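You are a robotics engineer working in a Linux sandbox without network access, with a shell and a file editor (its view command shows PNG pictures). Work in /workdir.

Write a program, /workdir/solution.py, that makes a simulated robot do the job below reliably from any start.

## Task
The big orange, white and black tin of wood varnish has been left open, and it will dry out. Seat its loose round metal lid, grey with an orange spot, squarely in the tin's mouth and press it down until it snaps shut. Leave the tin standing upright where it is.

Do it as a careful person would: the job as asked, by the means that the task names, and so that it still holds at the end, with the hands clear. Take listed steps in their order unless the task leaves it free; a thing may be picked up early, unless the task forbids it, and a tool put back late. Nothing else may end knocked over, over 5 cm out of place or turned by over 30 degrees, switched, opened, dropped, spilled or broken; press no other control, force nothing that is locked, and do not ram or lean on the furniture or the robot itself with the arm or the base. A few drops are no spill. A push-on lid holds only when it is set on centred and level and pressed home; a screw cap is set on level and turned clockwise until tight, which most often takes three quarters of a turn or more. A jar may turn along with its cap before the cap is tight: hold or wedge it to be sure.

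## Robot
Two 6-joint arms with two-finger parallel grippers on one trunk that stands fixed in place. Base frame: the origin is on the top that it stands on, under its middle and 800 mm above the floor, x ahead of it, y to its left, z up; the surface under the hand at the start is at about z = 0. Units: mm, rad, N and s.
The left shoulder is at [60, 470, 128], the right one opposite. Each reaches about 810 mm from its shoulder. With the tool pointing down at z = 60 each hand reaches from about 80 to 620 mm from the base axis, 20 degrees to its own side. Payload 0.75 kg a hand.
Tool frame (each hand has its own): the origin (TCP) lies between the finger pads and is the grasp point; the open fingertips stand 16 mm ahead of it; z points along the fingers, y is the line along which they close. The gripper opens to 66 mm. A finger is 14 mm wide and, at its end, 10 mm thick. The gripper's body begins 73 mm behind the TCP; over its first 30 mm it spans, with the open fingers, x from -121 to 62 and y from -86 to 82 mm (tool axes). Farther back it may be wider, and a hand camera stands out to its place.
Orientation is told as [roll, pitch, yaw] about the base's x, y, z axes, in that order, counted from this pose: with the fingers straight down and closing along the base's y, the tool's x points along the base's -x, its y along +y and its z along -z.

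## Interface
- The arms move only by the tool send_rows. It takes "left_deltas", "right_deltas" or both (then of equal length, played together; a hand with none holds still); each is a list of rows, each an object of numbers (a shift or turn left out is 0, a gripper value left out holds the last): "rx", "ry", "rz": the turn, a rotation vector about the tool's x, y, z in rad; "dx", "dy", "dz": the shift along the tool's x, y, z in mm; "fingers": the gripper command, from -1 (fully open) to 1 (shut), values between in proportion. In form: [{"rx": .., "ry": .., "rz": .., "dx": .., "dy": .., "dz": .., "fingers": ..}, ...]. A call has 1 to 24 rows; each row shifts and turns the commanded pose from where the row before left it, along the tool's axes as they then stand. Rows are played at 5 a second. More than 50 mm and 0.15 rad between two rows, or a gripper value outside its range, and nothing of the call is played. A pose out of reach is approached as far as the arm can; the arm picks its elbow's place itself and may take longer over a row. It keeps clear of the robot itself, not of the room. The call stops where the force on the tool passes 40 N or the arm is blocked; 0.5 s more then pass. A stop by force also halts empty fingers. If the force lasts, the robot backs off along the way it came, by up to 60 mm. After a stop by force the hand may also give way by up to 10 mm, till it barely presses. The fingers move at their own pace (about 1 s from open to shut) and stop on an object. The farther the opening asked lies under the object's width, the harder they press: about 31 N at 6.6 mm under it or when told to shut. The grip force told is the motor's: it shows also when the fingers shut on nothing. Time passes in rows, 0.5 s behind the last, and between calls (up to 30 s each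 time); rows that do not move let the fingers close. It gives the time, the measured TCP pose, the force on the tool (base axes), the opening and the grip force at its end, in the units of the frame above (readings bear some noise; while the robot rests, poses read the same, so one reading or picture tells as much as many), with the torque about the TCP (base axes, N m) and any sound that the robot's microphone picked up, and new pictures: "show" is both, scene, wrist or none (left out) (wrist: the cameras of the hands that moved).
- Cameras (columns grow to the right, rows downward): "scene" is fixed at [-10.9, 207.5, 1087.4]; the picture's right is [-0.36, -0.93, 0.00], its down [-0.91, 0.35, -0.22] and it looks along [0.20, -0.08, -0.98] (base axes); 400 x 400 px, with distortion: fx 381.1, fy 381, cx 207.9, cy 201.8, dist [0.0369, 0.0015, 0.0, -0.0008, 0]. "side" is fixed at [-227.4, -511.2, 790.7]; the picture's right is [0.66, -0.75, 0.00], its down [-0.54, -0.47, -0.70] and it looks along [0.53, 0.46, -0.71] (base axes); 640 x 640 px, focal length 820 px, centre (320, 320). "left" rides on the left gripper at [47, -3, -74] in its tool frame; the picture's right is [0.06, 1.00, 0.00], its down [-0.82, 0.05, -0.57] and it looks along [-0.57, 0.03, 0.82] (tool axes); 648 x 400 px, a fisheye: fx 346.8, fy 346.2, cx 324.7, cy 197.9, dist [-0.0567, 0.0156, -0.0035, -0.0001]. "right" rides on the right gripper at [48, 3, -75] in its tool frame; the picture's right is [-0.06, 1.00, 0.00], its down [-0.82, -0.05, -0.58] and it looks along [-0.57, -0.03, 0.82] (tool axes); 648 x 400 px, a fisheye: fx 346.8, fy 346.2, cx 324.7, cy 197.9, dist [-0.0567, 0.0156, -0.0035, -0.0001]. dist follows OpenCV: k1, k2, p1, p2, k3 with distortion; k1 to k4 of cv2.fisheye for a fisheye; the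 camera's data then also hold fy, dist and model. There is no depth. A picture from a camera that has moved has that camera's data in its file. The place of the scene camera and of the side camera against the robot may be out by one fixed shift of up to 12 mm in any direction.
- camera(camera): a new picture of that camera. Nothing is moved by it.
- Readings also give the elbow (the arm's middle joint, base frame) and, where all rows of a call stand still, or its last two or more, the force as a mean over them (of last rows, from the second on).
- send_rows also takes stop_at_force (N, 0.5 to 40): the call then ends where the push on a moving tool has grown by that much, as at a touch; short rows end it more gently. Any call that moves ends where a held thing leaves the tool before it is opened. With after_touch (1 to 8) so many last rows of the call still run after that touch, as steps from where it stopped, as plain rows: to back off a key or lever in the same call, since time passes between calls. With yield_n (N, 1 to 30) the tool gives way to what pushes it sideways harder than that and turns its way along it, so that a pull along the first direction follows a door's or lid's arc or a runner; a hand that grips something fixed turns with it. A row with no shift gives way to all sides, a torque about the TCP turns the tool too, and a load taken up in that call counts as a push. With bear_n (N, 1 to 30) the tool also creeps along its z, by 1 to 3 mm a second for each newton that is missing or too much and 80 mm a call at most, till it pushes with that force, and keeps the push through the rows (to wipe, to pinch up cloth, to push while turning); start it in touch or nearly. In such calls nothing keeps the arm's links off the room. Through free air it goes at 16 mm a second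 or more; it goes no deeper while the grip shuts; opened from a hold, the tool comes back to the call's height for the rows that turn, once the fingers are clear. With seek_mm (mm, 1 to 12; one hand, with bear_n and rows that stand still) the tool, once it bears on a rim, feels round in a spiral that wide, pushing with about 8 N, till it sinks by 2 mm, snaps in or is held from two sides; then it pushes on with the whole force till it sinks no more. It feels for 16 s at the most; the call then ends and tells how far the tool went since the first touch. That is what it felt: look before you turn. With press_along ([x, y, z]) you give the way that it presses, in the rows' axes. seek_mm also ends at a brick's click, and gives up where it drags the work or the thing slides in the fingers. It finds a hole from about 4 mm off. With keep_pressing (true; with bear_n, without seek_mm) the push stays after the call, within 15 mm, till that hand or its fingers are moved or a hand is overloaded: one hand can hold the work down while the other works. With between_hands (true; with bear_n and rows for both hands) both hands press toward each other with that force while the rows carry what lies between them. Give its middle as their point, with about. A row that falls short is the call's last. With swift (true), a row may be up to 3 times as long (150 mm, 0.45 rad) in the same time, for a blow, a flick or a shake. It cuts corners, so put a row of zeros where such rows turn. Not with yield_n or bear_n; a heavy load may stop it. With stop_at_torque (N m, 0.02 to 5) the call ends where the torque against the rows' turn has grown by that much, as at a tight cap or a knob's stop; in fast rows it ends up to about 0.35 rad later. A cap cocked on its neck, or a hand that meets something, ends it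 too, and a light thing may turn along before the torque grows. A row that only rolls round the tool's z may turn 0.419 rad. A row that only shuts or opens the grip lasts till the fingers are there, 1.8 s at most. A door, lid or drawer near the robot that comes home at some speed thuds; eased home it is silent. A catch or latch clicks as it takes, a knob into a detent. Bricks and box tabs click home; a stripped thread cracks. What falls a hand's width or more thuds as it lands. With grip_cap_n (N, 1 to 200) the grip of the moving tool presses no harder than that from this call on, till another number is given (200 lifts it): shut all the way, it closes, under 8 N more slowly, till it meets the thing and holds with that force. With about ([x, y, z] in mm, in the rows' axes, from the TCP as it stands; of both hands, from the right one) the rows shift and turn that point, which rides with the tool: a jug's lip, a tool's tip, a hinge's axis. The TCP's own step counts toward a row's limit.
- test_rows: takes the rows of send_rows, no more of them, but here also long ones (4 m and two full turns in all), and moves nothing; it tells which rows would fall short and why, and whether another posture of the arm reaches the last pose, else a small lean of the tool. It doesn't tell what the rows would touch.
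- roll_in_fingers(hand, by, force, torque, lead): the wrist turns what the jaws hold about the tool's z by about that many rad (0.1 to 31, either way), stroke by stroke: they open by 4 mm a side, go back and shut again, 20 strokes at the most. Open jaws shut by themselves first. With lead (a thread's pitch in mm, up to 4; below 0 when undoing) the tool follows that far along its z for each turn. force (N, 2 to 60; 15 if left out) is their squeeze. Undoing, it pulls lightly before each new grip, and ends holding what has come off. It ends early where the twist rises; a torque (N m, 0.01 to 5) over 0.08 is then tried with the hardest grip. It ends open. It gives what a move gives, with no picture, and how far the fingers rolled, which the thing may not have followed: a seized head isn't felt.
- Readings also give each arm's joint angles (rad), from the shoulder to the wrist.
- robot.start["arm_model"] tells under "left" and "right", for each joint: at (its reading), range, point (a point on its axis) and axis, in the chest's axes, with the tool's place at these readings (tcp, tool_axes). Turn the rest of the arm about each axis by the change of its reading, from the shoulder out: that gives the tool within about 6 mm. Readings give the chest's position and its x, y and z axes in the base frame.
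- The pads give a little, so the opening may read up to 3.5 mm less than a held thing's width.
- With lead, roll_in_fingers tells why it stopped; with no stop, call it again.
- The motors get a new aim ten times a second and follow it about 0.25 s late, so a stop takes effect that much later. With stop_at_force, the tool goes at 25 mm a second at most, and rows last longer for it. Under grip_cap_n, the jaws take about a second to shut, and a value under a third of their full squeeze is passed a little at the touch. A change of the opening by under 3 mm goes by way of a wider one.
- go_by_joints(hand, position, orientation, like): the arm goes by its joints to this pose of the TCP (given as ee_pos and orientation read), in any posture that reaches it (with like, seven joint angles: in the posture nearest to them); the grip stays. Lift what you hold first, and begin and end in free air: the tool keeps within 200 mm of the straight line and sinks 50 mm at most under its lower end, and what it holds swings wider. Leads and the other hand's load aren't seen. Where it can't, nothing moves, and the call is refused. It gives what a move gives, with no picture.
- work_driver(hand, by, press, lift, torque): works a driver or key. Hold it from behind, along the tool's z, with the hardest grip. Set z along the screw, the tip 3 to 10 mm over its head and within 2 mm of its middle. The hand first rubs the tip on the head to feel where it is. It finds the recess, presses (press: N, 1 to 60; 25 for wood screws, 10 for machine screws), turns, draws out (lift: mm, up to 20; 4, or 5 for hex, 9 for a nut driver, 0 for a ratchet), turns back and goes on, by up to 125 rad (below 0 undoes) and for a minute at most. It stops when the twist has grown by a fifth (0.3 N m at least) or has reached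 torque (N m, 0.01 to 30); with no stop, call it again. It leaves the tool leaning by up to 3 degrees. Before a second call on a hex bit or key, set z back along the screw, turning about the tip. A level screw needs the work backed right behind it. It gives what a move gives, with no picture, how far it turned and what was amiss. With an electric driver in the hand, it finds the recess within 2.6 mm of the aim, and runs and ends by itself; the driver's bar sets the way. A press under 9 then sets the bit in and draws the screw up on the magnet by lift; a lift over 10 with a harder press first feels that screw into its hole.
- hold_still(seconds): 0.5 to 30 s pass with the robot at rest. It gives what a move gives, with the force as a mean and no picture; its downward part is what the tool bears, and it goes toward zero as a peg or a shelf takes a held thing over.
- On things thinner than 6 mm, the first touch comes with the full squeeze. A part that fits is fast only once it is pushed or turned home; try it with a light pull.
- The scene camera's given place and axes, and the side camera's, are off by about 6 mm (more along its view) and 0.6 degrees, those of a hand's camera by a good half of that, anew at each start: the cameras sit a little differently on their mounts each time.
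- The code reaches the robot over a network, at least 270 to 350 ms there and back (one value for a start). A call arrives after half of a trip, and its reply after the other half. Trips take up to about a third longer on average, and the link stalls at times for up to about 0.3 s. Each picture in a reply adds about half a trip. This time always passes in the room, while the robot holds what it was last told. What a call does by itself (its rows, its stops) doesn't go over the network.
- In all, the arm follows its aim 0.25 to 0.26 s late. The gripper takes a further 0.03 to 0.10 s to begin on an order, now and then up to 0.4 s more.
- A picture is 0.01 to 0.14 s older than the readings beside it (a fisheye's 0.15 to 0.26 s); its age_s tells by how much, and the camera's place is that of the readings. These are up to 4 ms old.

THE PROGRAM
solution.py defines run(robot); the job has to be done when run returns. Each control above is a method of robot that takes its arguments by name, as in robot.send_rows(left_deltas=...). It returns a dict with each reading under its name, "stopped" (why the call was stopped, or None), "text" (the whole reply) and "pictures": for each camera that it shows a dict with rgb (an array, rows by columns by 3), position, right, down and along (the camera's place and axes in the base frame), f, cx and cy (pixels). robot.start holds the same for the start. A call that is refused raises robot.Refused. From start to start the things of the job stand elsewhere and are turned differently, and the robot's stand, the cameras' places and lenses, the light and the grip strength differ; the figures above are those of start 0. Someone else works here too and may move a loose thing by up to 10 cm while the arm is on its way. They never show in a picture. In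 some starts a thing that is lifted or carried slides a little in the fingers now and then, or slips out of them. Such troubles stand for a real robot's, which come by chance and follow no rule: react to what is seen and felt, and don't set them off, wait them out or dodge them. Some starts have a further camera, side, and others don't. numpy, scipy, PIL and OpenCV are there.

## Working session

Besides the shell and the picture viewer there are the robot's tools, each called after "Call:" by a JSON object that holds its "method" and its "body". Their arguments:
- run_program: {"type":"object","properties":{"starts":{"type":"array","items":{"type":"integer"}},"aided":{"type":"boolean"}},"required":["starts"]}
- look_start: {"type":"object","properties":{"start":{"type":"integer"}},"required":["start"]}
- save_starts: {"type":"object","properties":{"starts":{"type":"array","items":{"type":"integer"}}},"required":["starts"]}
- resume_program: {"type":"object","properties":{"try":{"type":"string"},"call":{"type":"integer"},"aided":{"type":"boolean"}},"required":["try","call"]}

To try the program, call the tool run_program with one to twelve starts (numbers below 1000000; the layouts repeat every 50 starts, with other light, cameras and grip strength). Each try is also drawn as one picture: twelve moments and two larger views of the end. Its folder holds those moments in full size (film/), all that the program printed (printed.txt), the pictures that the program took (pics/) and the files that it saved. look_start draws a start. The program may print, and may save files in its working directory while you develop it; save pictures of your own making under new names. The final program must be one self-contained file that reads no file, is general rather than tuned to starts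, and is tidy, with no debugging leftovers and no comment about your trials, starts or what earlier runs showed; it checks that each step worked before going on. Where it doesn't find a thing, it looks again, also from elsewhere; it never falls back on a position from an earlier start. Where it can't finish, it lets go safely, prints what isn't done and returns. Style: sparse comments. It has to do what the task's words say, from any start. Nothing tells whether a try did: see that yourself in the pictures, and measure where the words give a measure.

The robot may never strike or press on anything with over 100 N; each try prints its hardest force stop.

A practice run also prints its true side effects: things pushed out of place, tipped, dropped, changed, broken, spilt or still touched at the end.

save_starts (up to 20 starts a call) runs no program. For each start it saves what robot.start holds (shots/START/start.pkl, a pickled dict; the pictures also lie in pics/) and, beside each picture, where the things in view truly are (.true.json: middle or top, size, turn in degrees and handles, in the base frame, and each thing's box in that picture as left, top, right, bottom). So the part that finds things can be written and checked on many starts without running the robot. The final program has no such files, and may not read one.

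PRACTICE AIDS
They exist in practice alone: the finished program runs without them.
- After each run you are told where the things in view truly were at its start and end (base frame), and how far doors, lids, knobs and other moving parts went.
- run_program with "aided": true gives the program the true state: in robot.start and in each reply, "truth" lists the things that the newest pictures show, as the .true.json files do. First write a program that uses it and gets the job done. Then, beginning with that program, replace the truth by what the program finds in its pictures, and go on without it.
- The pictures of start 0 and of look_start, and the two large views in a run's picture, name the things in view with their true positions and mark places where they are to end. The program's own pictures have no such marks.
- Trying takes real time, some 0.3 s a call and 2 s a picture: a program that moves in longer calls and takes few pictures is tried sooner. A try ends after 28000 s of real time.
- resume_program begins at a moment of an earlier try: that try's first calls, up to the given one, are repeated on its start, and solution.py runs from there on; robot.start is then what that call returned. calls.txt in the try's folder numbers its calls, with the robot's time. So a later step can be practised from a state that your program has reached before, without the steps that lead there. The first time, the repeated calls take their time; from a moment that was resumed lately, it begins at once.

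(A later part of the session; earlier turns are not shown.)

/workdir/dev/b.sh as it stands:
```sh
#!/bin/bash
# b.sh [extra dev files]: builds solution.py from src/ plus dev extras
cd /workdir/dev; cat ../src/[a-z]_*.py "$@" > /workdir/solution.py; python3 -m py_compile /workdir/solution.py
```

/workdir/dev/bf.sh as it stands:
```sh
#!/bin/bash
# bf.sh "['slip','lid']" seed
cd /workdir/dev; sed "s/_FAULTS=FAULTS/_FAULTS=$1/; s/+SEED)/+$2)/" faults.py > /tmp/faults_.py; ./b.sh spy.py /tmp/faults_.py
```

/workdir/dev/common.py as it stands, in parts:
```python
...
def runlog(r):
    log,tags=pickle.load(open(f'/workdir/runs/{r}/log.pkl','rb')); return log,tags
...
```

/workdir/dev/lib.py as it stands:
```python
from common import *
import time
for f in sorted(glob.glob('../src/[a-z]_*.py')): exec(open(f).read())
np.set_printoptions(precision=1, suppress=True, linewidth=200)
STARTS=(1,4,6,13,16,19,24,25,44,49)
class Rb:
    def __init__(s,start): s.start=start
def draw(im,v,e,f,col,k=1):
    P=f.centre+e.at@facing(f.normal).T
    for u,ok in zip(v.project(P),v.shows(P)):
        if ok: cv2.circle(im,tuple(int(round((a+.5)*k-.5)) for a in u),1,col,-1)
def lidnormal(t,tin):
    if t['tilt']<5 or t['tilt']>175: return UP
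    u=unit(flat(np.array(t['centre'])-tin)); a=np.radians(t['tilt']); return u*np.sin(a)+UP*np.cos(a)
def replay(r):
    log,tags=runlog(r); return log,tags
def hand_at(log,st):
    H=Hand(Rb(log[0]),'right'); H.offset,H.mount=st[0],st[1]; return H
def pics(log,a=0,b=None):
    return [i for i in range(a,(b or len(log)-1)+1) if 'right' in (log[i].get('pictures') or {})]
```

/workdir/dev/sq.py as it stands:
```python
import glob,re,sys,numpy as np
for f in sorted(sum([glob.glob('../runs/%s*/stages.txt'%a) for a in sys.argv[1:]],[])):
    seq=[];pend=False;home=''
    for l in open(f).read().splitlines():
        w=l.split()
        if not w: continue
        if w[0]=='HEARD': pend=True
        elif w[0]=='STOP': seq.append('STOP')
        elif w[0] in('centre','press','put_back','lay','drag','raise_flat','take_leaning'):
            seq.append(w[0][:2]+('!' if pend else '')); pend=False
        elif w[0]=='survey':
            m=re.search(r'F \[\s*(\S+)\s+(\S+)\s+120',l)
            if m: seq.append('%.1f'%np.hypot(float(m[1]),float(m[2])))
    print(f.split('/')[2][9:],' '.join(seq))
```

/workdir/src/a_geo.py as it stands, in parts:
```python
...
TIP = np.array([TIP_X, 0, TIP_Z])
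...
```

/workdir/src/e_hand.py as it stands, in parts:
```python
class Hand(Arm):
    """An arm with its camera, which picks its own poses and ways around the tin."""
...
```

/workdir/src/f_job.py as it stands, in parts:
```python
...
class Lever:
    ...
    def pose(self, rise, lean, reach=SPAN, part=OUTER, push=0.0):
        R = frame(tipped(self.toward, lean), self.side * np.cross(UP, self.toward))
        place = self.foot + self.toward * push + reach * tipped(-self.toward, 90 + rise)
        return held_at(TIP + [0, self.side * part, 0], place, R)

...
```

Call:
{"method": "run_program", "body": {"starts": [31246,31349,31431,31523,31634,31738,31840,31941,32047,32124,32227,32328]}}

```text
start 31246: the program ran to its end; ended at 279 s after 113 calls; force stops 0; side effects: none; picture: runs/051_start31246/film.png
truly, at the start (base frame, mm): wood varnish tin middle [84.0, -215.0, 59.0], turned -42.0 degrees; sanding block middle [425.0, 510.0, 15.0], turned -176.0 degrees; plywood offcut middle [385.0, 400.0, 5.0], turned 160.0 degrees; sponge middle [275.0, 505.0, 16.0]; battery charger middle [520.0, 400.0, 14.0], turned -90.0 degrees; teach arm upper link middle [563.0, -242.0, 127.0], turned to -0.0 degrees (shut 0.0, open 60.0); plywood offcut middle [410.0, 345.0, 5.0], turned -145.0 degrees; beeswax block middle [275.0, 390.0, 11.0], turned -85.0 degrees; battery charger plug middle [628.0, 515.0, 78.0], turned -90.0 degrees; teach arm fore link middle [554.0, -268.0, 90.0], turned to 0.0 degrees (shut 0.0, open 100.0); lid middle [200.0, -305.0, 2.0], turned 180.0 degrees; battery charger cord middle [574.0, 492.0, 11.0]; teach arm hand middle [549.0, -251.0, 38.0], turned to 0.0 degrees (shut 0.0, open 110.0); paint mixing cup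 middle [260.0, 285.0, 23.0], turned 180.0 degrees; teach arm swivel middle [587.0, -217.0, 85.0], turned to -0.0 degrees (shut 0.0, open -45.0); model table middle [310.0, 175.0, 51.0], turned 172.0 degrees
truly, at the end (base frame, mm): wood varnish tin middle [84.0, -214.0, 59.0], turned -42.0 degrees; sponge middle [275.0, 505.0, 16.0]; beeswax block middle [275.0, 390.0, 11.0], turned -85.0 degrees; plywood offcut middle [385.0, 400.0, 5.0], turned 160.0 degrees; sanding block middle [425.0, 510.0, 15.0], turned -176.0 degrees; paint mixing cup middle [260.0, 285.0, 23.0], turned 180.0 degrees; plywood offcut middle [410.0, 345.0, 5.0], turned -145.0 degrees; model table middle [310.0, 175.0, 51.0], turned 172.0 degrees; battery charger middle [520.0, 400.0, 14.0], turned -90.0 degrees; teach arm upper link middle [563.0, -242.0, 127.0], turned to -0.0 degrees (shut 0.0, open 60.0); teach arm fore link middle [554.0, -268.0, 90.0], turned to 0.0 degrees (shut 0.0, open 100.0); lid middle [84.0, -214.0, 119.0], turned -173.0 degrees; battery charger plug middle [628.0, 515.0, 78.0], turned -90.0 degrees; battery charger cord middle [574.0, 492.0, 11.0]; teach arm hand middle [549.0, -251.0, 38.0], turned to 0.0 degrees (shut 0.0, open 110.0); small wooden chair middle [627.0, -681.0, 165.0], turned 174.0 degrees
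truly, parts that move: teach arm upper link turns from 0 (shut) to 60 (open) degrees: -0 at the start, -0 to -0 on the way, -0 at the end; teach arm fore link turns from 0 (shut) to 100 (open) degrees: 0 at the start, 0 to 0 on the way, 0 at the end; teach arm hand turns from 0 (shut) to 110 (open) degrees: 0 at the start, 0 to 0 on the way, 0 at the end; teach arm swivel turns from 0 (shut) to -45 (open) degrees: -0 at the start, -0 to -0 on the way, -0 at the end
The lid is shut.
drag drag drag rais lay cent pres put_

start 31349: the program ran to its end; ended at 116 s after 42 calls; force stops 0; side effects: none; picture: runs/051_start31349/film.png
truly, at the start (base frame, mm): wood varnish tin middle [159.0, -73.0, 59.0], turned -170.0 degrees; lid middle [200.0, -55.0, 119.0], turned 180.0 degrees; lid of the green paint middle [270.0, 195.0, 45.0], turned 180.0 degrees; lid of the blue paint middle [350.0, 195.0, 45.0], turned 180.0 degrees; pot of green paint middle [270.0, 195.0, 24.0], turned 180.0 degrees; red elbow wire middle [557.0, -2.0, 147.0]; pot of blue paint middle [350.0, 195.0, 24.0], turned 180.0 degrees; teach arm upper link middle [563.0, 8.0, 127.0], turned to -0.0 degrees (shut 0.0, open 60.0); lid of the red paint middle [430.0, 195.0, 45.0], turned 180.0 degrees; teach arm fore link middle [554.0, -18.0, 90.0], turned to 0.0 degrees (shut 0.0, open 100.0); pot of red paint middle [430.0, 195.0, 24.0], turned 180.0 degrees; teach arm hand middle [549.0, -1.0, 38.0], turned to 0.0 degrees (shut 0.0, open 110.0); stirring stick middle [480.0, 145.0, 2.0], turned -4.0 degrees; teach arm swivel middle [587.0, 33.0, 85.0], turned to -0.0 degrees (shut 0.0, open -45.0); rinsing glass middle [265.0, 305.0, 46.0], turned 180.0 degrees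; yellow signal wire middle [619.0, -8.0, 68.0]
truly, at the end (base frame, mm): wood varnish tin middle [162.0, -69.0, 59.0], turned -172.0 degrees; model table middle [310.0, 425.0, 51.0], turned 172.0 degrees; paint mixing cup middle [260.0, 535.0, 23.0], turned 180.0 degrees; model stool middle [480.0, 390.0, 38.0], turned -168.0 degrees; rinsing glass middle [265.0, 305.0, 46.0], turned 180.0 degrees; small wooden chair middle [627.0, -431.0, 165.0], turned 174.0 degrees; plywood offcut middle [410.0, 595.0, 5.0], turned -145.0 degrees; blue art brush middle [430.0, 305.0, 5.0], turned -3.0 degrees; lid of the green paint middle [270.0, 195.0, 45.0], turned 180.0 degrees; lid of the blue paint middle [350.0, 195.0, 45.0], turned 180.0 degrees; red art brush middle [425.0, 265.0, 5.0], turned 3.0 degrees; turntable plate middle [623.0, -441.0, 72.0], turned to 0.0 degrees (shut 0.0, open 90.0); lid of the red paint middle [430.0, 195.0, 45.0], turned 180.0 degrees; pot of green paint middle [270.0, 195.0, 24.0], turned 180.0 degrees; pot of blue paint middle [350.0, 195.0, 24.0], turned 180.0 degrees; pot of red paint middle [430.0, 195.0, 24.0], turned 180.0 degrees
truly, parts that move: teach arm upper link turns from 0 (shut) to 60 (open) degrees: -0 at the start, -0 to -0 on the way, -0 at the end; teach arm fore link turns from 0 (shut) to 100 (open) degrees: 0 at the start, 0 to 0 on the way, 0 at the end; teach arm hand turns from 0 (shut) to 110 (open) degrees: 0 at the start, 0 to 0 on the way, 0 at the end; teach arm swivel turns from 0 (shut) to -45 (open) degrees: -0 at the start, -0 to -0 on the way, -0 at the end; turntable plate turns from 0 (shut) to 90 (open) degrees: 0 at the start, 0 to 0 on the way, 0 at the end
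The lid is shut.
cent pres put_

start 31431: the program ran to its end; ended at 220 s after 84 calls; force stops 0; side effects: none; picture: runs/051_start31431/film.png
truly, at the start (base frame, mm): wood varnish tin middle [103.0, -178.0, 59.0], turned 143.0 degrees; plywood offcut middle [410.0, 495.0, 5.0], turned -145.0 degrees; model table middle [310.0, 325.0, 51.0], turned 172.0 degrees; plywood offcut middle [385.0, 550.0, 5.0], turned 160.0 degrees; paint mixing cup middle [260.0, 435.0, 23.0], turned -180.0 degrees; beeswax block middle [275.0, 540.0, 11.0], turned -85.0 degrees; battery charger middle [520.0, 550.0, 14.0], turned -90.0 degrees; model stool middle [480.0, 290.0, 38.0], turned -168.0 degrees; sanding block middle [425.0, 660.0, 15.0], turned -176.0 degrees; sponge middle [275.0, 655.0, 16.0]; battery charger cord middle [574.0, 642.0, 11.0]; charging lead middle [602.0, 310.0, 2.0]; blue art brush middle [430.0, 205.0, 5.0], turned -3.0 degrees; rinsing glass middle [265.0, 205.0, 46.0], turned 180.0 degrees; red art brush middle [425.0, 165.0, 5.0], turned 3.0 degrees; lid middle [261.0, -156.0, 2.0], turned 17.0 degrees
truly, at the end (base frame, mm): wood varnish tin middle [97.0, -175.0, 59.0], turned 148.0 degrees; model table middle [310.0, 325.0, 51.0], turned 172.0 degrees; paint mixing cup middle [260.0, 435.0, 23.0], turned -180.0 degrees; beeswax block middle [275.0, 540.0, 11.0], turned -85.0 degrees; plywood offcut middle [410.0, 495.0, 5.0], turned -145.0 degrees; plywood offcut middle [385.0, 550.0, 5.0], turned 160.0 degrees; model stool middle [480.0, 290.0, 38.0], turned -168.0 degrees; small wooden chair middle [627.0, -531.0, 165.0], turned 174.0 degrees; sponge middle [275.0, 655.0, 16.0]; rinsing glass middle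 [265.0, 205.0, 46.0], turned 180.0 degrees; battery charger middle [520.0, 550.0, 14.0], turned -90.0 degrees; sanding block middle [425.0, 660.0, 15.0], turned -176.0 degrees; turntable plate middle [624.0, -541.0, 72.0], turned to 0.0 degrees (shut 0.0, open 90.0); lid middle [97.0, -175.0, 119.0], turned -50.0 degrees; blue art brush middle [430.0, 205.0, 5.0], turned -3.0 degrees; red art brush middle [425.0, 165.0, 5.0], turned 3.0 degrees
truly, parts that move: teach arm upper link turns from 0 (shut) to 60 (open) degrees: -0 at the start, -0 to -0 on the way, -0 at the end; teach arm fore link turns from 0 (shut) to 100 (open) degrees: 0 at the start, 0 to 0 on the way, 0 at the end; turntable plate turns from 0 (shut) to 90 (open) degrees: 0 at the start, 0 to 0 on the way, 0 at the end; teach arm hand turns from 0 (shut) to 110 (open) degrees: 0 at the start, 0 to 0 on the way, 0 at the end; teach arm swivel turns from 0 (shut) to -45 (open) degrees: -0 at the start, -0 to -0 on the way, -0 at the end
The lid is shut.
drag rais lay cent pres put_

start 31523: the program ran to its end; ended at 220 s after 85 calls; force stops 0; side effects: none; picture: runs/051_start31523/film.png
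truly, at the start (base frame, mm): wood varnish tin middle [133.0, -91.0, 59.0], turned -79.0 degrees; model table middle [310.0, 375.0, 51.0], turned 172.0 degrees; model stool middle [480.0, 340.0, 38.0], turned -168.0 degrees; plywood offcut middle [410.0, 545.0, 5.0], turned -145.0 degrees; small wooden chair middle [627.0, -481.0, 165.0], turned 174.0 degrees; paint mixing cup middle [260.0, 485.0, 23.0], turned 180.0 degrees; plywood offcut middle [385.0, 600.0, 5.0], turned 160.0 degrees; beeswax block middle [275.0, 590.0, 11.0], turned -85.0 degrees; battery charger middle [520.0, 600.0, 14.0], turned -90.0 degrees; turntable plate middle [623.0, -491.0, 72.0], turned to 0.0 degrees (shut 0.0, open 90.0); blue art brush middle [430.0, 255.0, 5.0], turned -3.0 degrees; rinsing glass middle [265.0, 255.0, 46.0], turned 180.0 degrees; sanding block middle [425.0, 710.0, 15.0], turned -176.0 degrees; charging lead middle [603.0, 360.0, 2.0]; sponge middle [275.0, 705.0, 16.0]; red art brush middle [425.0, 215.0, 5.0], turned 3.0 degrees
truly, at the end (base frame, mm): wood varnish tin middle [136.0, -94.0, 59.0], turned -83.0 degrees; model table middle [310.0, 375.0, 51.0], turned 172.0 degrees; paint mixing cup middle [260.0, 485.0, 23.0], turned 180.0 degrees; model stool middle [480.0, 340.0, 38.0], turned -168.0 degrees; beeswax block middle [275.0, 590.0, 11.0], turned -85.0 degrees; plywood offcut middle [410.0, 545.0, 5.0], turned -145.0 degrees; rinsing glass middle [265.0, 255.0, 46.0], turned 180.0 degrees; plywood offcut middle [385.0, 600.0, 5.0], turned 160.0 degrees; small wooden chair middle [627.0, -481.0, 165.0], turned 174.0 degrees; blue art brush middle [430.0, 255.0, 5.0], turned -3.0 degrees; sponge middle [275.0, 705.0, 16.0]; turntable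 plate middle [623.0, -491.0, 72.0], turned to 0.0 degrees (shut 0.0, open 90.0); battery charger middle [520.0, 600.0, 14.0], turned -90.0 degrees; lid of the green paint middle [270.0, 145.0, 45.0], turned 180.0 degrees; lid of the blue paint middle [350.0, 145.0, 45.0], turned 180.0 degrees; red art brush middle [425.0, 215.0, 5.0], turned 3.0 degrees
truly, parts that move: turntable plate turns from 0 (shut) to 90 (open) degrees: 0 at the start, 0 to 0 on the way, 0 at the end; teach arm fore link turns from 0 (shut) to 100 (open) degrees: 0 at the start, 0 to 0 on the way, 0 at the end; teach arm upper link turns from 0 (shut) to 60 (open) degrees: -0 at the start, -0 to -0 on the way, -0 at the end; teach arm hand turns from 0 (shut) to 110 (open) degrees: 0 at the start, 0 to 0 on the way, 0 at the end; teach arm swivel turns from 0 (shut) to -45 (open) degrees: -0 at the start, -0 to -0 on the way, -0 at the end
The lid is shut.
drag rais lay cent pres put_

start 31634: the program ran to its end; ended at 238 s after 96 calls; force stops 0; side effects: none; picture: runs/051_start31634/film.png
truly, at the start (base frame, mm): wood varnish tin middle [199.0, -87.0, 59.0], turned 171.0 degrees; plywood offcut middle [410.0, 495.0, 5.0], turned -145.0 degrees; model table middle [310.0, 325.0, 51.0], turned 172.0 degrees; plywood offcut middle [385.0, 550.0, 5.0], turned 160.0 degrees; paint mixing cup middle [260.0, 435.0, 23.0], turned 180.0 degrees; beeswax block middle [275.0, 540.0, 11.0], turned -85.0 degrees; battery charger middle [520.0, 550.0, 14.0], turned -90.0 degrees; model stool middle [480.0, 290.0, 38.0], turned -168.0 degrees; sanding block middle [425.0, 660.0, 15.0], turned -176.0 degrees; sponge middle [275.0, 655.0, 16.0]; charging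 lead middle [603.0, 310.0, 2.0]; blue art brush middle [430.0, 205.0, 5.0], turned -3.0 degrees; small wooden chair middle [627.0, -531.0, 165.0], turned 174.0 degrees; rinsing glass middle [265.0, 205.0, 46.0], turned 180.0 degrees; red art brush middle [425.0, 165.0, 5.0], turned 3.0 degrees; turntable plate middle [623.0, -541.0, 72.0], turned to 0.0 degrees (shut 0.0, open 90.0)
truly, at the end (base frame, mm): wood varnish tin middle [198.0, -89.0, 59.0], turned 170.0 degrees; model table middle [310.0, 325.0, 51.0], turned 172.0 degrees; paint mixing cup middle [260.0, 435.0, 23.0], turned 180.0 degrees; beeswax block middle [275.0, 540.0, 11.0], turned -85.0 degrees; plywood offcut middle [410.0, 495.0, 5.0], turned -145.0 degrees; plywood offcut middle [385.0, 550.0, 5.0], turned 160.0 degrees; model stool middle [480.0, 290.0, 38.0], turned -168.0 degrees; small wooden chair middle [627.0, -531.0, 165.0], turned 174.0 degrees; sponge middle [275.0, 655.0, 16.0]; rinsing glass middle [265.0, 205.0, 46.0], turned 180.0 degrees; battery charger middle [520.0, 550.0, 14.0], turned -90.0 degrees; sanding block middle [425.0, 660.0, 15.0], turned -176.0 degrees; turntable plate middle [623.0, -541.0, 72.0], turned to 0.0 degrees (shut 0.0, open 90.0); blue art brush middle [430.0, 205.0, 5.0], turned -3.0 degrees; lid middle [198.0, -89.0, 119.0], turned -69.0 degrees; red art brush middle [425.0, 165.0, 5.0], turned 3.0 degrees
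truly, parts that move: turntable plate turns from 0 (shut) to 90 (open) degrees: 0 at the start, 0 to 0 on the way, 0 at the end; teach arm fore link turns from 0 (shut) to 100 (open) degrees: 0 at the start, 0 to 0 on the way, 0 at the end; teach arm upper link turns from 0 (shut) to 60 (open) degrees: -0 at the start, -0 to -0 on the way, -0 at the end; teach arm hand turns from 0 (shut) to 110 (open) degrees: 0 at the start, 0 to 0 on the way, 0 at the end; teach arm swivel turns from 0 (shut) to -45 (open) degrees: -0 at the start, -0 to -0 on the way, -0 at the end
The lid is shut.
drag rais lay cent pres put_

start 31738: the program ran to its end; ended at 314 s after 129 calls; force stops 0; side effects: none; picture: runs/051_start31738/film.png
truly, at the start (base frame, mm): wood varnish tin middle [88.0, -202.0, 59.0], turned -10.0 degrees; sanding block middle [425.0, 510.0, 15.0], turned -176.0 degrees; plywood offcut middle [385.0, 400.0, 5.0], turned 160.0 degrees; sponge middle [275.0, 505.0, 16.0]; battery charger middle [520.0, 400.0, 14.0], turned -90.0 degrees; plywood offcut middle [410.0, 345.0, 5.0], turned -145.0 degrees; battery charger plug middle [628.0, 515.0, 78.0], turned -90.0 degrees; beeswax block middle [275.0, 390.0, 11.0], turned -85.0 degrees; battery charger cord middle [574.0, 492.0, 11.0]; lid middle [200.0, -305.0, 2.0], turned 180.0 degrees; paint mixing cup middle [260.0, 285.0, 23.0], turned 180.0 degrees; teach arm upper link middle [563.0, -242.0, 127.0], turned to -0.0 degrees (shut 0.0, open 60.0); teach arm fore link middle [554.0, -268.0, 90.0], turned to 0.0 degrees (shut 0.0, open 100.0); model table middle [310.0, 175.0, 51.0], turned 172.0 degrees; teach arm hand middle [549.0, -251.0, 38.0], turned to 0.0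 degrees (shut 0.0, open 110.0); teach arm swivel middle [587.0, -217.0, 85.0], turned to -0.0 degrees (shut 0.0, open -45.0)
truly, at the end (base frame, mm): wood varnish tin middle [88.0, -203.0, 59.0], turned -5.0 degrees; sponge middle [275.0, 505.0, 16.0]; beeswax block middle [275.0, 390.0, 11.0], turned -85.0 degrees; plywood offcut middle [385.0, 400.0, 5.0], turned 160.0 degrees; sanding block middle [425.0, 510.0, 15.0], turned -176.0 degrees; paint mixing cup middle [260.0, 285.0, 23.0], turned 180.0 degrees; plywood offcut middle [410.0, 345.0, 5.0], turned -145.0 degrees; model table middle [310.0, 175.0, 51.0], turned 172.0 degrees; teach arm upper link middle [563.0, -242.0, 127.0], turned to -0.0 degrees (shut 0.0, open 60.0); teach arm fore link middle [554.0, -268.0, 90.0], turned to 0.0 degrees (shut 0.0, open 100.0); battery charger middle [520.0, 400.0, 14.0], turned -90.0 degrees; lid middle [88.0, -203.0, 119.0], turned -178.0 degrees; battery charger plug middle [628.0, 515.0, 78.0], turned -90.0 degrees; teach arm hand middle [549.0, -251.0, 38.0], turned to 0.0 degrees (shut 0.0, open 110.0); battery charger cord middle [574.0, 492.0, 11.0]; small wooden chair middle [627.0, -681.0, 165.0], turned 174.0 degrees
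truly, parts that move: teach arm upper link turns from 0 (shut) to 60 (open) degrees: -0 at the start, -0 to -0 on the way, -0 at the end; teach arm fore link turns from 0 (shut) to 100 (open) degrees: 0 at the start, 0 to 0 on the way, 0 at the end; teach arm hand turns from 0 (shut) to 110 (open) degrees: 0 at the start, 0 to 0 on the way, 0 at the end; teach arm swivel turns from 0 (shut) to -45 (open) degrees: -0 at the start, -0 to -0 on the way, -0 at the end
The lid is shut.
drag drag drag drag rais lay cent pres put_

start 31840: the program ran to its end; ended at 207 s after 81 calls; force stops 0; side effects: none; picture: runs/051_start31840/film.png
truly, at the start (base frame, mm): wood varnish tin middle [153.0, -159.0, 59.0], turned 0.0 degrees; model table middle [310.0, 425.0, 51.0], turned 172.0 degrees; model stool middle [480.0, 390.0, 38.0], turned -168.0 degrees; small wooden chair middle [627.0, -431.0, 165.0], turned 174.0 degrees; paint mixing cup middle [260.0, 535.0, 23.0], turned 180.0 degrees; plywood offcut middle [410.0, 595.0, 5.0], turned -145.0 degrees; turntable plate middle [623.0, -441.0, 72.0], turned to 0.0 degrees (shut 0.0, open 90.0); blue art brush middle [430.0, 305.0, 5.0], turned -3.0 degrees; rinsing glass middle [265.0, 305.0, 46.0], turned 180.0 degrees; plywood offcut middle [385.0, 650.0, 5.0], turned 160.0 degrees; beeswax block middle [275.0, 640.0, 11.0], turned -85.0 degrees; battery charger middle [520.0, 650.0, 14.0], turned -90.0 degrees; red art brush middle [425.0, 265.0, 5.0], turned 3.0 degrees; charging lead middle [603.0, 410.0, 2.0]; lid of the red paint middle [430.0, 195.0, 45.0], turned 180.0 degrees; lid of the blue paint middle [350.0, 195.0, 45.0], turned 180.0 degrees
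truly, at the end (base frame, mm): wood varnish tin middle [155.0, -156.0, 59.0], turned -6.0 degrees; model table middle [310.0, 425.0, 51.0], turned 172.0 degrees; paint mixing cup middle [260.0, 535.0, 23.0], turned 180.0 degrees; rinsing glass middle [265.0, 305.0, 46.0], turned 180.0 degrees; model stool middle [480.0, 390.0, 38.0], turned -168.0 degrees; plywood offcut middle [410.0, 595.0, 5.0], turned -145.0 degrees; beeswax block middle [275.0, 640.0, 11.0], turned -85.0 degrees; small wooden chair middle [627.0, -431.0, 165.0], turned 174.0 degrees; blue art brush middle [430.0, 305.0, 5.0], turned -3.0 degrees; lid of the green paint middle [270.0, 195.0, 45.0], turned 180.0 degrees; lid of the blue paint middle [350.0, 195.0, 45.0], turned 180.0 degrees; plywood offcut middle [385.0, 650.0, 5.0], turned 160.0 degrees; lid middle [155.0, -156.0, 119.0], turned -31.0 degrees; red art brush middle [425.0, 265.0, 5.0], turned 3.0 degrees; lid of the red paint middle [430.0, 195.0, 45.0], turned 180.0 degrees; pot of green paint middle [270.0, 195.0, 24.0], turned 180.0 degrees
truly, parts that move: turntable plate turns from 0 (shut) to 90 (open) degrees: 0 at the start, 0 to 0 on the way, 0 at the end; teach arm fore link turns from 0 (shut) to 100 (open) degrees: 0 at the start, 0 to 0 on the way, 0 at the end; teach arm upper link turns from 0 (shut) to 60 (open) degrees: -0 at the start, -0 to -0 on the way, -0 at the end; teach arm hand turns from 0 (shut) to 110 (open) degrees: 0 at the start, 0 to 0 on the way, 0 at the end; teach arm swivel turns from 0 (shut) to -45 (open) degrees: -0 at the start, -0 to -0 on the way, -0 at the end
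The lid is shut.
drag rais lay cent pres put_

start 31941: the program ran to its end; ended at 222 s after 84 calls; force stops 0; side effects: none; picture: runs/051_start31941/film.png
truly, at the start (base frame, mm): wood varnish tin middle [94.0, -178.0, 59.0], turned 37.0 degrees; model table middle [310.0, 375.0, 51.0], turned 172.0 degrees; plywood offcut middle [410.0, 545.0, 5.0], turned -145.0 degrees; model stool middle [480.0, 340.0, 38.0], turned -168.0 degrees; paint mixing cup middle [260.0, 485.0, 23.0], turned 180.0 degrees; plywood offcut middle [385.0, 600.0, 5.0], turned 160.0 degrees; beeswax block middle [275.0, 590.0, 11.0], turned -85.0 degrees; battery charger middle [520.0, 600.0, 14.0], turned -90.0 degrees; blue art brush middle [430.0, 255.0, 5.0], turned -3.0 degrees; rinsing glass middle [265.0, 255.0, 46.0], turned 180.0 degrees; sanding block middle [425.0, 710.0, 15.0], turned -176.0 degrees; charging lead middle [603.0, 360.0, 2.0]; small wooden chair middle [627.0, -481.0, 165.0], turned 174.0 degrees; sponge middle [275.0, 705.0, 16.0]; red art brush middle [425.0, 215.0, 5.0], turned 3.0 degrees; battery charger plug middle [628.0, 715.0, 78.0], turned -90.0 degrees
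truly, at the end (base frame, mm): wood varnish tin middle [97.0, -176.0, 59.0], turned 37.0 degrees; model table middle [310.0, 375.0, 51.0], turned 172.0 degrees; paint mixing cup middle [260.0, 485.0, 23.0], turned 180.0 degrees; model stool middle [480.0, 340.0, 38.0], turned -168.0 degrees; beeswax block middle [275.0, 590.0, 11.0], turned -85.0 degrees; plywood offcut middle [410.0, 545.0, 5.0], turned -145.0 degrees; rinsing glass middle [265.0, 255.0, 46.0], turned 180.0 degrees; plywood offcut middle [385.0, 600.0, 5.0], turned 160.0 degrees; small wooden chair middle [627.0, -481.0, 165.0], turned 174.0 degrees; lid middle [97.0, -176.0, 119.0], turned 3.0 degrees; blue art brush middle [430.0, 255.0, 5.0], turned -3.0 degrees; sponge middle [275.0, 705.0, 16.0]; turntable plate middle [623.0, -491.0, 72.0], turned to 0.0 degrees (shut 0.0, open 90.0); battery charger middle [520.0, 600.0, 14.0], turned -90.0 degrees; lid of the green paint middle [270.0, 145.0, 45.0], turned 180.0 degrees; lid of the blue paint middle [350.0, 145.0, 45.0], turned 180.0 degrees
truly, parts that move: turntable plate turns from 0 (shut) to 90 (open) degrees: 0 at the start, 0 to 0 on the way, 0 at the end; teach arm fore link turns from 0 (shut) to 100 (open) degrees: 0 at the start, 0 to 0 on the way, 0 at the end; teach arm hand turns from 0 (shut) to 110 (open) degrees: 0 at the start, 0 to 0 on the way, 0 at the end; teach arm upper link turns from 0 (shut) to 60 (open) degrees: -0 at the start, -0 to -0 on the way, -0 at the end; teach arm swivel turns from 0 (shut) to -45 (open) degrees: -0 at the start, -0 to -0 on the way, -0 at the end
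The lid is shut.
drag rais lay cent pres put_

start 32047: the program ran to its end; ended at 267 s after 103 calls; force stops 0; side effects: none; picture: runs/051_start32047/film.png
truly, at the start (base frame, mm): wood varnish tin middle [105.0, -170.0, 59.0], turned -142.0 degrees; sanding block middle [425.0, 510.0, 15.0], turned -176.0 degrees; plywood offcut middle [385.0, 400.0, 5.0], turned 160.0 degrees; sponge middle [275.0, 505.0, 16.0]; battery charger middle [520.0, 400.0, 14.0], turned -90.0 degrees; plywood offcut middle [410.0, 345.0, 5.0], turned -145.0 degrees; battery charger plug middle [628.0, 515.0, 78.0], turned -90.0 degrees; beeswax block middle [275.0, 390.0, 11.0], turned -85.0 degrees; lid middle [200.0, -305.0, 2.0], turned 180.0 degrees; battery charger cord middle [574.0, 492.0, 11.0]; paint mixing cup middle [260.0, 285.0, 23.0], turned -180.0 degrees; teach arm upper link middle [563.0, -242.0, 127.0], turned to -0.0 degrees (shut 0.0, open 60.0); teach arm fore link middle [554.0, -267.0, 90.0], turned to 0.0 degrees (shut 0.0, open 100.0); model table middle [310.0, 175.0, 51.0], turned 172.0 degrees; teach arm hand middle [549.0, -251.0, 38.0], turned to 0.0 degrees (shut 0.0, open 110.0); teach arm swivel middle [587.0, -217.0, 85.0], turned to -0.0 degrees (shut 0.0, open -45.0)
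truly, at the end (base frame, mm): wood varnish tin middle [108.0, -172.0, 59.0], turned -146.0 degrees; sponge middle [275.0, 505.0, 16.0]; beeswax block middle [275.0, 390.0, 11.0], turned -85.0 degrees; plywood offcut middle [385.0, 400.0, 5.0], turned 160.0 degrees; sanding block middle [425.0, 510.0, 15.0], turned -176.0 degrees; paint mixing cup middle [260.0, 285.0, 23.0], turned -180.0 degrees; plywood offcut middle [410.0, 345.0, 5.0], turned -145.0 degrees; model table middle [310.0, 175.0, 51.0], turned 172.0 degrees; battery charger middle [520.0, 400.0, 14.0], turned -90.0 degrees; teach arm upper link middle [563.0, -242.0, 127.0], turned to -0.0 degrees (shut 0.0, open 60.0); teach arm fore link middle [554.0, -267.0, 90.0], turned to 0.0 degrees (shut 0.0, open 100.0); lid middle [108.0, -172.0, 119.0], turned -169.0 degrees; battery charger plug middle [628.0, 515.0, 78.0], turned -90.0 degrees; battery charger cord middle [574.0, 492.0, 11.0]; teach arm hand middle [549.0, -251.0, 38.0], turned to 0.0 degrees (shut 0.0, open 110.0); small wooden chair middle [627.0, -681.0, 165.0], turned 174.0 degrees
truly, parts that move: teach arm upper link turns from 0 (shut) to 60 (open) degrees: -0 at the start, -0 to -0 on the way, -0 at the end; teach arm fore link turns from 0 (shut) to 100 (open) degrees: 0 at the start, 0 to 0 on the way, 0 at the end; teach arm hand turns from 0 (shut) to 110 (open) degrees: 0 at the start, 0 to 0 on the way, 0 at the end; teach arm swivel turns from 0 (shut) to -45 (open) degrees: -0 at the start, -0 to -0 on the way, -0 at the end
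The lid is shut.
drag drag rais lay cent pres put_

start 32124: the program ran to its end; ended at 226 s after 84 calls; force stops 0; side effects: none; picture: runs/051_start32124/film.png
truly, at the start (base frame, mm): wood varnish tin middle [197.0, -225.0, 59.0], turned 13.0 degrees; model table middle [310.0, 375.0, 51.0], turned 172.0 degrees; model stool middle [480.0, 340.0, 38.0], turned -168.0 degrees; plywood offcut middle [410.0, 545.0, 5.0], turned -145.0 degrees; paint mixing cup middle [260.0, 485.0, 23.0], turned 180.0 degrees; plywood offcut middle [385.0, 600.0, 5.0], turned 160.0 degrees; beeswax block middle [275.0, 590.0, 11.0], turned -85.0 degrees; battery charger middle [520.0, 600.0, 14.0], turned -90.0 degrees; blue art brush middle [430.0, 255.0, 5.0], turned -3.0 degrees; rinsing glass middle [265.0, 255.0, 46.0], turned 180.0 degrees; sanding block middle [425.0, 710.0, 15.0], turned -176.0 degrees; small wooden chair middle [627.0, -481.0, 165.0], turned 174.0 degrees; charging lead middle [603.0, 360.0, 2.0]; sponge middle [275.0, 705.0, 16.0]; red art brush middle [425.0, 215.0, 5.0], turned 3.0 degrees; turntable plate middle [623.0, -491.0, 72.0], turned to 0.0 degrees (shut 0.0, open 90.0)
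truly, at the end (base frame, mm): wood varnish tin middle [197.0, -223.0, 59.0], turned 14.0 degrees; model table middle [310.0, 375.0, 51.0], turned 172.0 degrees; paint mixing cup middle [260.0, 485.0, 23.0], turned 180.0 degrees; lid middle [197.0, -223.0, 119.0], turned -98.0 degrees; beeswax block middle [275.0, 590.0, 11.0], turned -85.0 degrees; model stool middle [480.0, 340.0, 38.0], turned -168.0 degrees; plywood offcut middle [410.0, 545.0, 5.0], turned -145.0 degrees; rinsing glass middle [265.0, 255.0, 46.0], turned 180.0 degrees; plywood offcut middle [385.0, 600.0, 5.0], turned 160.0 degrees; small wooden chair middle [627.0, -481.0, 165.0], turned 174.0 degrees; sponge middle [275.0, 705.0, 16.0]; blue art brush middle [430.0, 255.0, 5.0], turned -3.0 degrees; turntable plate middle [623.0, -491.0, 72.0], turned to 0.0 degrees (shut 0.0, open 90.0); battery charger middle [520.0, 600.0, 14.0], turned -90.0 degrees; lid of the green paint middle [270.0, 145.0, 45.0], turned 180.0 degrees; lid of the blue paint middle [350.0, 145.0, 45.0], turned 180.0 degrees
truly, parts that move: turntable plate turns from 0 (shut) to 90 (open) degrees: 0 at the start, 0 to 0 on the way, 0 at the end; teach arm fore link turns from 0 (shut) to 100 (open) degrees: 0 at the start, 0 to 0 on the way, 0 at the end; teach arm upper link turns from 0 (shut) to 60 (open) degrees: -0 at the start, -0 to -0 on the way, -0 at the end; teach arm hand turns from 0 (shut) to 110 (open) degrees: 0 at the start, 0 to 0 on the way, 0 at the end; teach arm swivel turns from 0 (shut) to -45 (open) degrees: -0 at the start, -0 to -0 on the way, -0 at the end
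The lid is shut.
drag rais lay cent pres put_

start 32227: the program ran to its end; ended at 206 s after 78 calls; force stops 0; side effects: none; picture: runs/051_start32227/film.png
truly, at the start (base frame, mm): wood varnish tin middle [169.0, -52.0, 59.0], turned -113.0 degrees; lid of the green paint middle [270.0, 95.0, 45.0], turned 180.0 degrees; lid of the blue paint middle [350.0, 95.0, 45.0], turned 180.0 degrees; pot of green paint middle [270.0, 95.0, 24.0], turned 180.0 degrees; pot of blue paint middle [350.0, 95.0, 24.0], turned 180.0 degrees; lid of the red paint middle [430.0, 95.0, 45.0], turned 180.0 degrees; pot of red paint middle [430.0, 95.0, 24.0], turned 180.0 degrees; rinsing glass middle [265.0, 205.0, 46.0], turned 180.0 degrees; stirring stick middle [480.0, 45.0, 2.0], turned -4.0 degrees; lid middle [200.0, -155.0, 2.0], turned 180.0 degrees; red elbow wire middle [557.0, -102.0, 147.0]; green elbow wire middle [557.0, -101.0, 142.0]; red art brush middle [425.0, 165.0, 5.0], turned 3.0 degrees; teach arm upper link middle [563.0, -92.0, 127.0], turned to -0.0 degrees (shut 0.0, open 60.0); teach arm fore link middle [554.0, -118.0, 90.0], turned to 0.0 degrees (shut 0.0, open 100.0); blue art brush middle [430.0, 205.0, 5.0], turned -3.0 degrees
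truly, at the end (base frame, mm): wood varnish tin middle [165.0, -55.0, 59.0], turned -115.0 degrees; model table middle [310.0, 325.0, 51.0], turned 172.0 degrees; paint mixing cup middle [260.0, 435.0, 23.0], turned 180.0 degrees; beeswax block middle [275.0, 540.0, 11.0], turned -85.0 degrees; plywood offcut middle [410.0, 495.0, 5.0], turned -145.0 degrees; plywood offcut middle [385.0, 550.0, 5.0], turned 160.0 degrees; model stool middle [480.0, 290.0, 38.0], turned -168.0 degrees; sponge middle [275.0, 655.0, 16.0]; small wooden chair middle [627.0, -531.0, 165.0], turned 174.0 degrees; rinsing glass middle [265.0, 205.0, 46.0], turned 180.0 degrees; battery charger middle [520.0, 550.0, 14.0], turned -90.0 degrees; sanding block middle [425.0, 660.0, 15.0], turned -176.0 degrees; turntable plate middle [623.0, -541.0, 72.0], turned to 0.0 degrees (shut 0.0, open 90.0); blue art brush middle [430.0, 205.0, 5.0], turned -3.0 degrees; red art brush middle [425.0, 165.0, 5.0], turned 3.0 degrees; battery charger plug middle [628.0, 665.0, 78.0], turned -90.0 degrees
truly, parts that move: teach arm upper link turns from 0 (shut) to 60 (open) degrees: -0 at the start, -0 to -0 on the way, -0 at the end; teach arm fore link turns from 0 (shut) to 100 (open) degrees: 0 at the start, 0 to 0 on the way, 0 at the end; teach arm hand turns from 0 (shut) to 110 (open) degrees: 0 at the start, 0 to 0 on the way, 0 at the end; turntable plate turns from 0 (shut) to 90 (open) degrees: 0 at the start, 0 to 0 on the way, 0 at the end
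The lid is shut.
rais lay cent pres put_

start 32328: the program ran to its end; ended at 195 s after 72 calls; force stops 0; side effects: none; picture: runs/051_start32328/film.png
truly, at the start (base frame, mm): wood varnish tin middle [103.0, -172.0, 59.0], turned 146.0 degrees; lid of the green paint middle [270.0, 45.0, 45.0], turned 180.0 degrees; lid of the blue paint middle [350.0, 45.0, 45.0], turned 180.0 degrees; pot of green paint middle [270.0, 45.0, 24.0], turned 180.0 degrees; pot of blue paint middle [350.0, 45.0, 24.0], turned 180.0 degrees; lid of the red paint middle [430.0, 45.0, 45.0], turned 180.0 degrees; rinsing glass middle [265.0, 155.0, 46.0], turned 180.0 degrees; pot of red paint middle [430.0, 45.0, 24.0], turned 180.0 degrees; red art brush middle [425.0, 115.0, 5.0], turned 3.0 degrees; stirring stick middle [480.0, -5.0, 2.0], turned -4.0 degrees; blue art brush middle [430.0, 155.0, 5.0], turned -3.0 degrees; model table middle [310.0, 275.0, 51.0], turned 172.0 degrees; red elbow wire middle [557.0, -152.0, 147.0]; green elbow wire middle [557.0, -150.0, 142.0]; lid middle [206.0, -207.0, 2.0], turned -180.0 degrees; teach arm upper link middle [563.0, -142.0, 127.0], turned to -0.0 degrees (shut 0.0, open 60.0)
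truly, at the end (base frame, mm): wood varnish tin middle [104.0, -174.0, 59.0], turned 152.0 degrees; model table middle [310.0, 275.0, 51.0], turned 172.0 degrees; paint mixing cup middle [260.0, 385.0, 23.0], turned -180.0 degrees; beeswax block middle [275.0, 490.0, 11.0], turned -85.0 degrees; plywood offcut middle [385.0, 500.0, 5.0], turned 160.0 degrees; plywood offcut middle [410.0, 445.0, 5.0], turned -145.0 degrees; sponge middle [275.0, 605.0, 16.0]; sanding block middle [425.0, 610.0, 15.0], turned -176.0 degrees; battery charger middle [520.0, 500.0, 14.0], turned -90.0 degrees; small wooden chair middle [627.0, -581.0, 165.0], turned 174.0 degrees; model stool middle [480.0, 240.0, 38.0], turned -168.0 degrees; lid middle [104.0, -174.0, 119.0], turned 150.0 degrees; rinsing glass middle [265.0, 155.0, 46.0], turned 180.0 degrees; turntable plate middle [624.0, -591.0, 72.0], turned to 0.0 degrees (shut 0.0, open 90.0); battery charger plug middle [628.0, 615.0, 78.0], turned -90.0 degrees; red elbow wire middle [557.0, -152.0, 147.0]
truly, parts that move: teach arm upper link turns from 0 (shut) to 60 (open) degrees: -0 at the start, -0 to -0 on the way, -0 at the end; turntable plate turns from 0 (shut) to 90 (open) degrees: 0 at the start, 0 to 0 on the way, 0 at the end; teach arm fore link turns from 0 (shut) to 100 (open) degrees: 0 at the start, 0 to 0 on the way, 0 at the end; teach arm hand turns from 0 (shut) to 110 (open) degrees: 0 at the start, 0 to 0 on the way, 0 at the end
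The lid is shut.
rais lay cent pres put_
```

```bash
cd /workdir/dev && rm -rf ../src_051 && cp -r ../src ../src_051; python3 sq.py 051; grep -h held ../runs/0{48,51}*/stages.txt | grep -v 'slid \[0. 0. 0.\]' | cut -c1-150; cut -c1-120 ../runs/051_start31738/stages.txt | head -14; ./b.sh; echo clean built
```

```text
31246 dr dr dr ra la 26.5 ce 0.7 pr! 0.4 pu 0.5
31349 45.1 ce 0.7 pr! 0.5 pu 0.4
31431 dr ra la 33.3 ce 0.5 pr! 0.4 pu 0.3
31523 dr ra la 28.8 ce 0.1 pr! 0.1 pu 1.2
31634 dr ra la 35.6 ce 0.6 pr! 0.4 pu 0.7
31738 dr dr dr dr ra la 39.5 ce 0.6 pr! 0.4 pu 0.6
31840 dr ra la 34.5 ce 0.0 pr! 0.5 pu 0.6
31941 dr ra la 36.5 ce 0.4 pr! 0.6 pu 0.4
32047 dr dr ra la 33.1 ce 0.5 pr! 0.4 pu 0.9
32124 dr ra la 22.3 ce 0.2 pr! 0.1 pu 0.5
32227 ra la 33.9 ce 0.4 pr! 0.4 pu 0.3
32328 ra la 32.8 ce 1.1 pr! 0.3 pu 0.5
held nominal [ 3.5  0.  47. ] slid [ 4.9  0.  -5.8] sc 0.92 True tin 0.88 [-3.2  3.1 -1.1] rel [112.6 -30.4 114.8]
held nominal [ 3.5  0.  47. ] slid [-3.7  0.   9. ] sc 0.92 True tin 0.85 [-0.2 -0.6  0.2] rel [ 58.6 -86.7 120. ]
held nominal [ 3.5  0.  47. ] slid [-3.7  0.   5.6] sc 0.92 True tin 0.62 [-1.5 -0.7 -1.2] rel [ 57.7 -83.8 125.6]
held nominal [ 3.5  0.  47. ] slid [-9.2  0.  -6.3] sc 0.92 True tin 0.85 [-2.1 -0.2 -1.1] rel [108.1 -69.6 120.2]
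held nominal [ 3.5  0.  47. ] slid [-13.8   0.    7.6] sc 0.92 True tin 0.69 [-1.8  0.2  0.5] rel [-80.2  50.5 114.2]
prepare 8 off [-0.  -0.5 -0.4 -0.4  1.5  1.7]
survey 10 F [ 111. -104.    3.] t0 home [ 0.3 -0.5]
look_close 12 fix [ 0.4  3.6 -0.4] 0.94
drag 22 
survey 24 F [104.7 -93.8   3. ] t0 home [ 0.5 -0.5]
look_close 26 fix [-0.2  3.3 -0.5] 0.94
drag 36 
survey 38 F [100.4 -86.7   3. ] t0 home [ 0.1 -0.7]
look_close 40 fix [ 0.1  3.5 -0.3] 0.92
drag 49 
survey 51 F [ 96.1 -79.7   3. ] t0 home [ 0.4 -0.6]
look_close 53 fix [-0.3  3.5 -1.1] 0.89
drag 62 
survey 64 F [ 87.5 -70.4   3. ] t0 home [ 0.2 -0.5]
clean built
```

```bash
cd /workdir/dev && cat > q22.py <<'E'
from lib import *
import sys
for r in sys.argv[1:]:
    log,tags=runlog(r)
    sv=[t for t in tags if t[0]=='drag']
    for t in sv:
        e=t[2]; H=Hand(Rb(log[0]),'right'); H.offset=t[3][0]
        def tip(i): p,R=H.pose(log[i]); return p+R@TIP
        print(r[9:],'z',np.round([tip(i)[2] for i in range(e-6,e)],1),'Fz',np.round([log[i]['right_ft_force'][2] for i in range(e-6,e)]).astype(int),'moved',(tip(e-1)-tip(e-2))[:2],'F',np.array(log[e-1]['right_ft_force'][:2]))
E
OMP_NUM_THREADS=1 python3 q22.py 051_start31738 051_start31246 051_start32047 051_start31431 051_start31840 048_start30326
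```

```text
31738 z [9.9 9.3 7.9 7.5 7.2 7.9] Fz [ 7  6  7  9 20  3] moved [-27.8  28.7] F [-3.5 -4.9]
31738 z [9.8 8.7 7.5 7.4 7.2 7.8] Fz [ 6  6  8  9 14  0] moved [-18.9  21.3] F [9.5 7.5]
31738 z [11.1  9.6  8.8  7.6  7.1  7.7] Fz [ 7  7  5  8 19  3] moved [-14.5  16.8] F [7.5 4.7]
31738 z [10.8  9.8  8.2  7.3  7.1  7.7] Fz [ 6  6  6  9 14  2] moved [-8.6  9.7] F [6.4 2.9]
31246 z [11.5 11.3  9.7  8.5  8.3  8.2] Fz [ 7  8  7  9 14 -1] moved [-27.4  22.5] F [9.5 6.5]
31246 z [10.5  9.7  9.2  8.   7.8  8.1] Fz [ 6  7  7 11 15  0] moved [-15.5  13.8] F [9.2 5.9]
31246 z [10.7  9.5  8.6  8.2  7.7  7.6] Fz [ 8  8  8 12 19  7] moved [-6.8 10.1] F [10.2  3.2]
32047 z [9.5 8.4 7.4 6.4 6.2 6.4] Fz [ 7  6  8 10 16 16] moved [-24.1  44.5] F [ -2.4 -15.7]
32047 z [10.9  9.   7.5  6.9  6.6  6.4] Fz [ 8  7  7  9 11 13] moved [-10.4  22.6] F [ -2.6 -13.5]
31431 z [14.8 12.8 10.4  9.5  9.   9.2] Fz [ 6  6  6 12 17  4] moved [-43.1  -6.8] F [10.8 11.3]
31840 z [14.6 12.  10.3  9.4  9.   8.8] Fz [ 5  4  6  6 11  0] moved [ 52.3 -54.5] F [ 8.7 15.5]
30326 z [10.6 10.1  9.2  7.7  7.5  7.6] Fz [ 7  8  7  9 13  4] moved [-20.3  16.1] F [11.1  5.4]
```

```bash
cd /workdir/dev && ./bf.sh "['scan']" 1
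```

```text
(no output)
```

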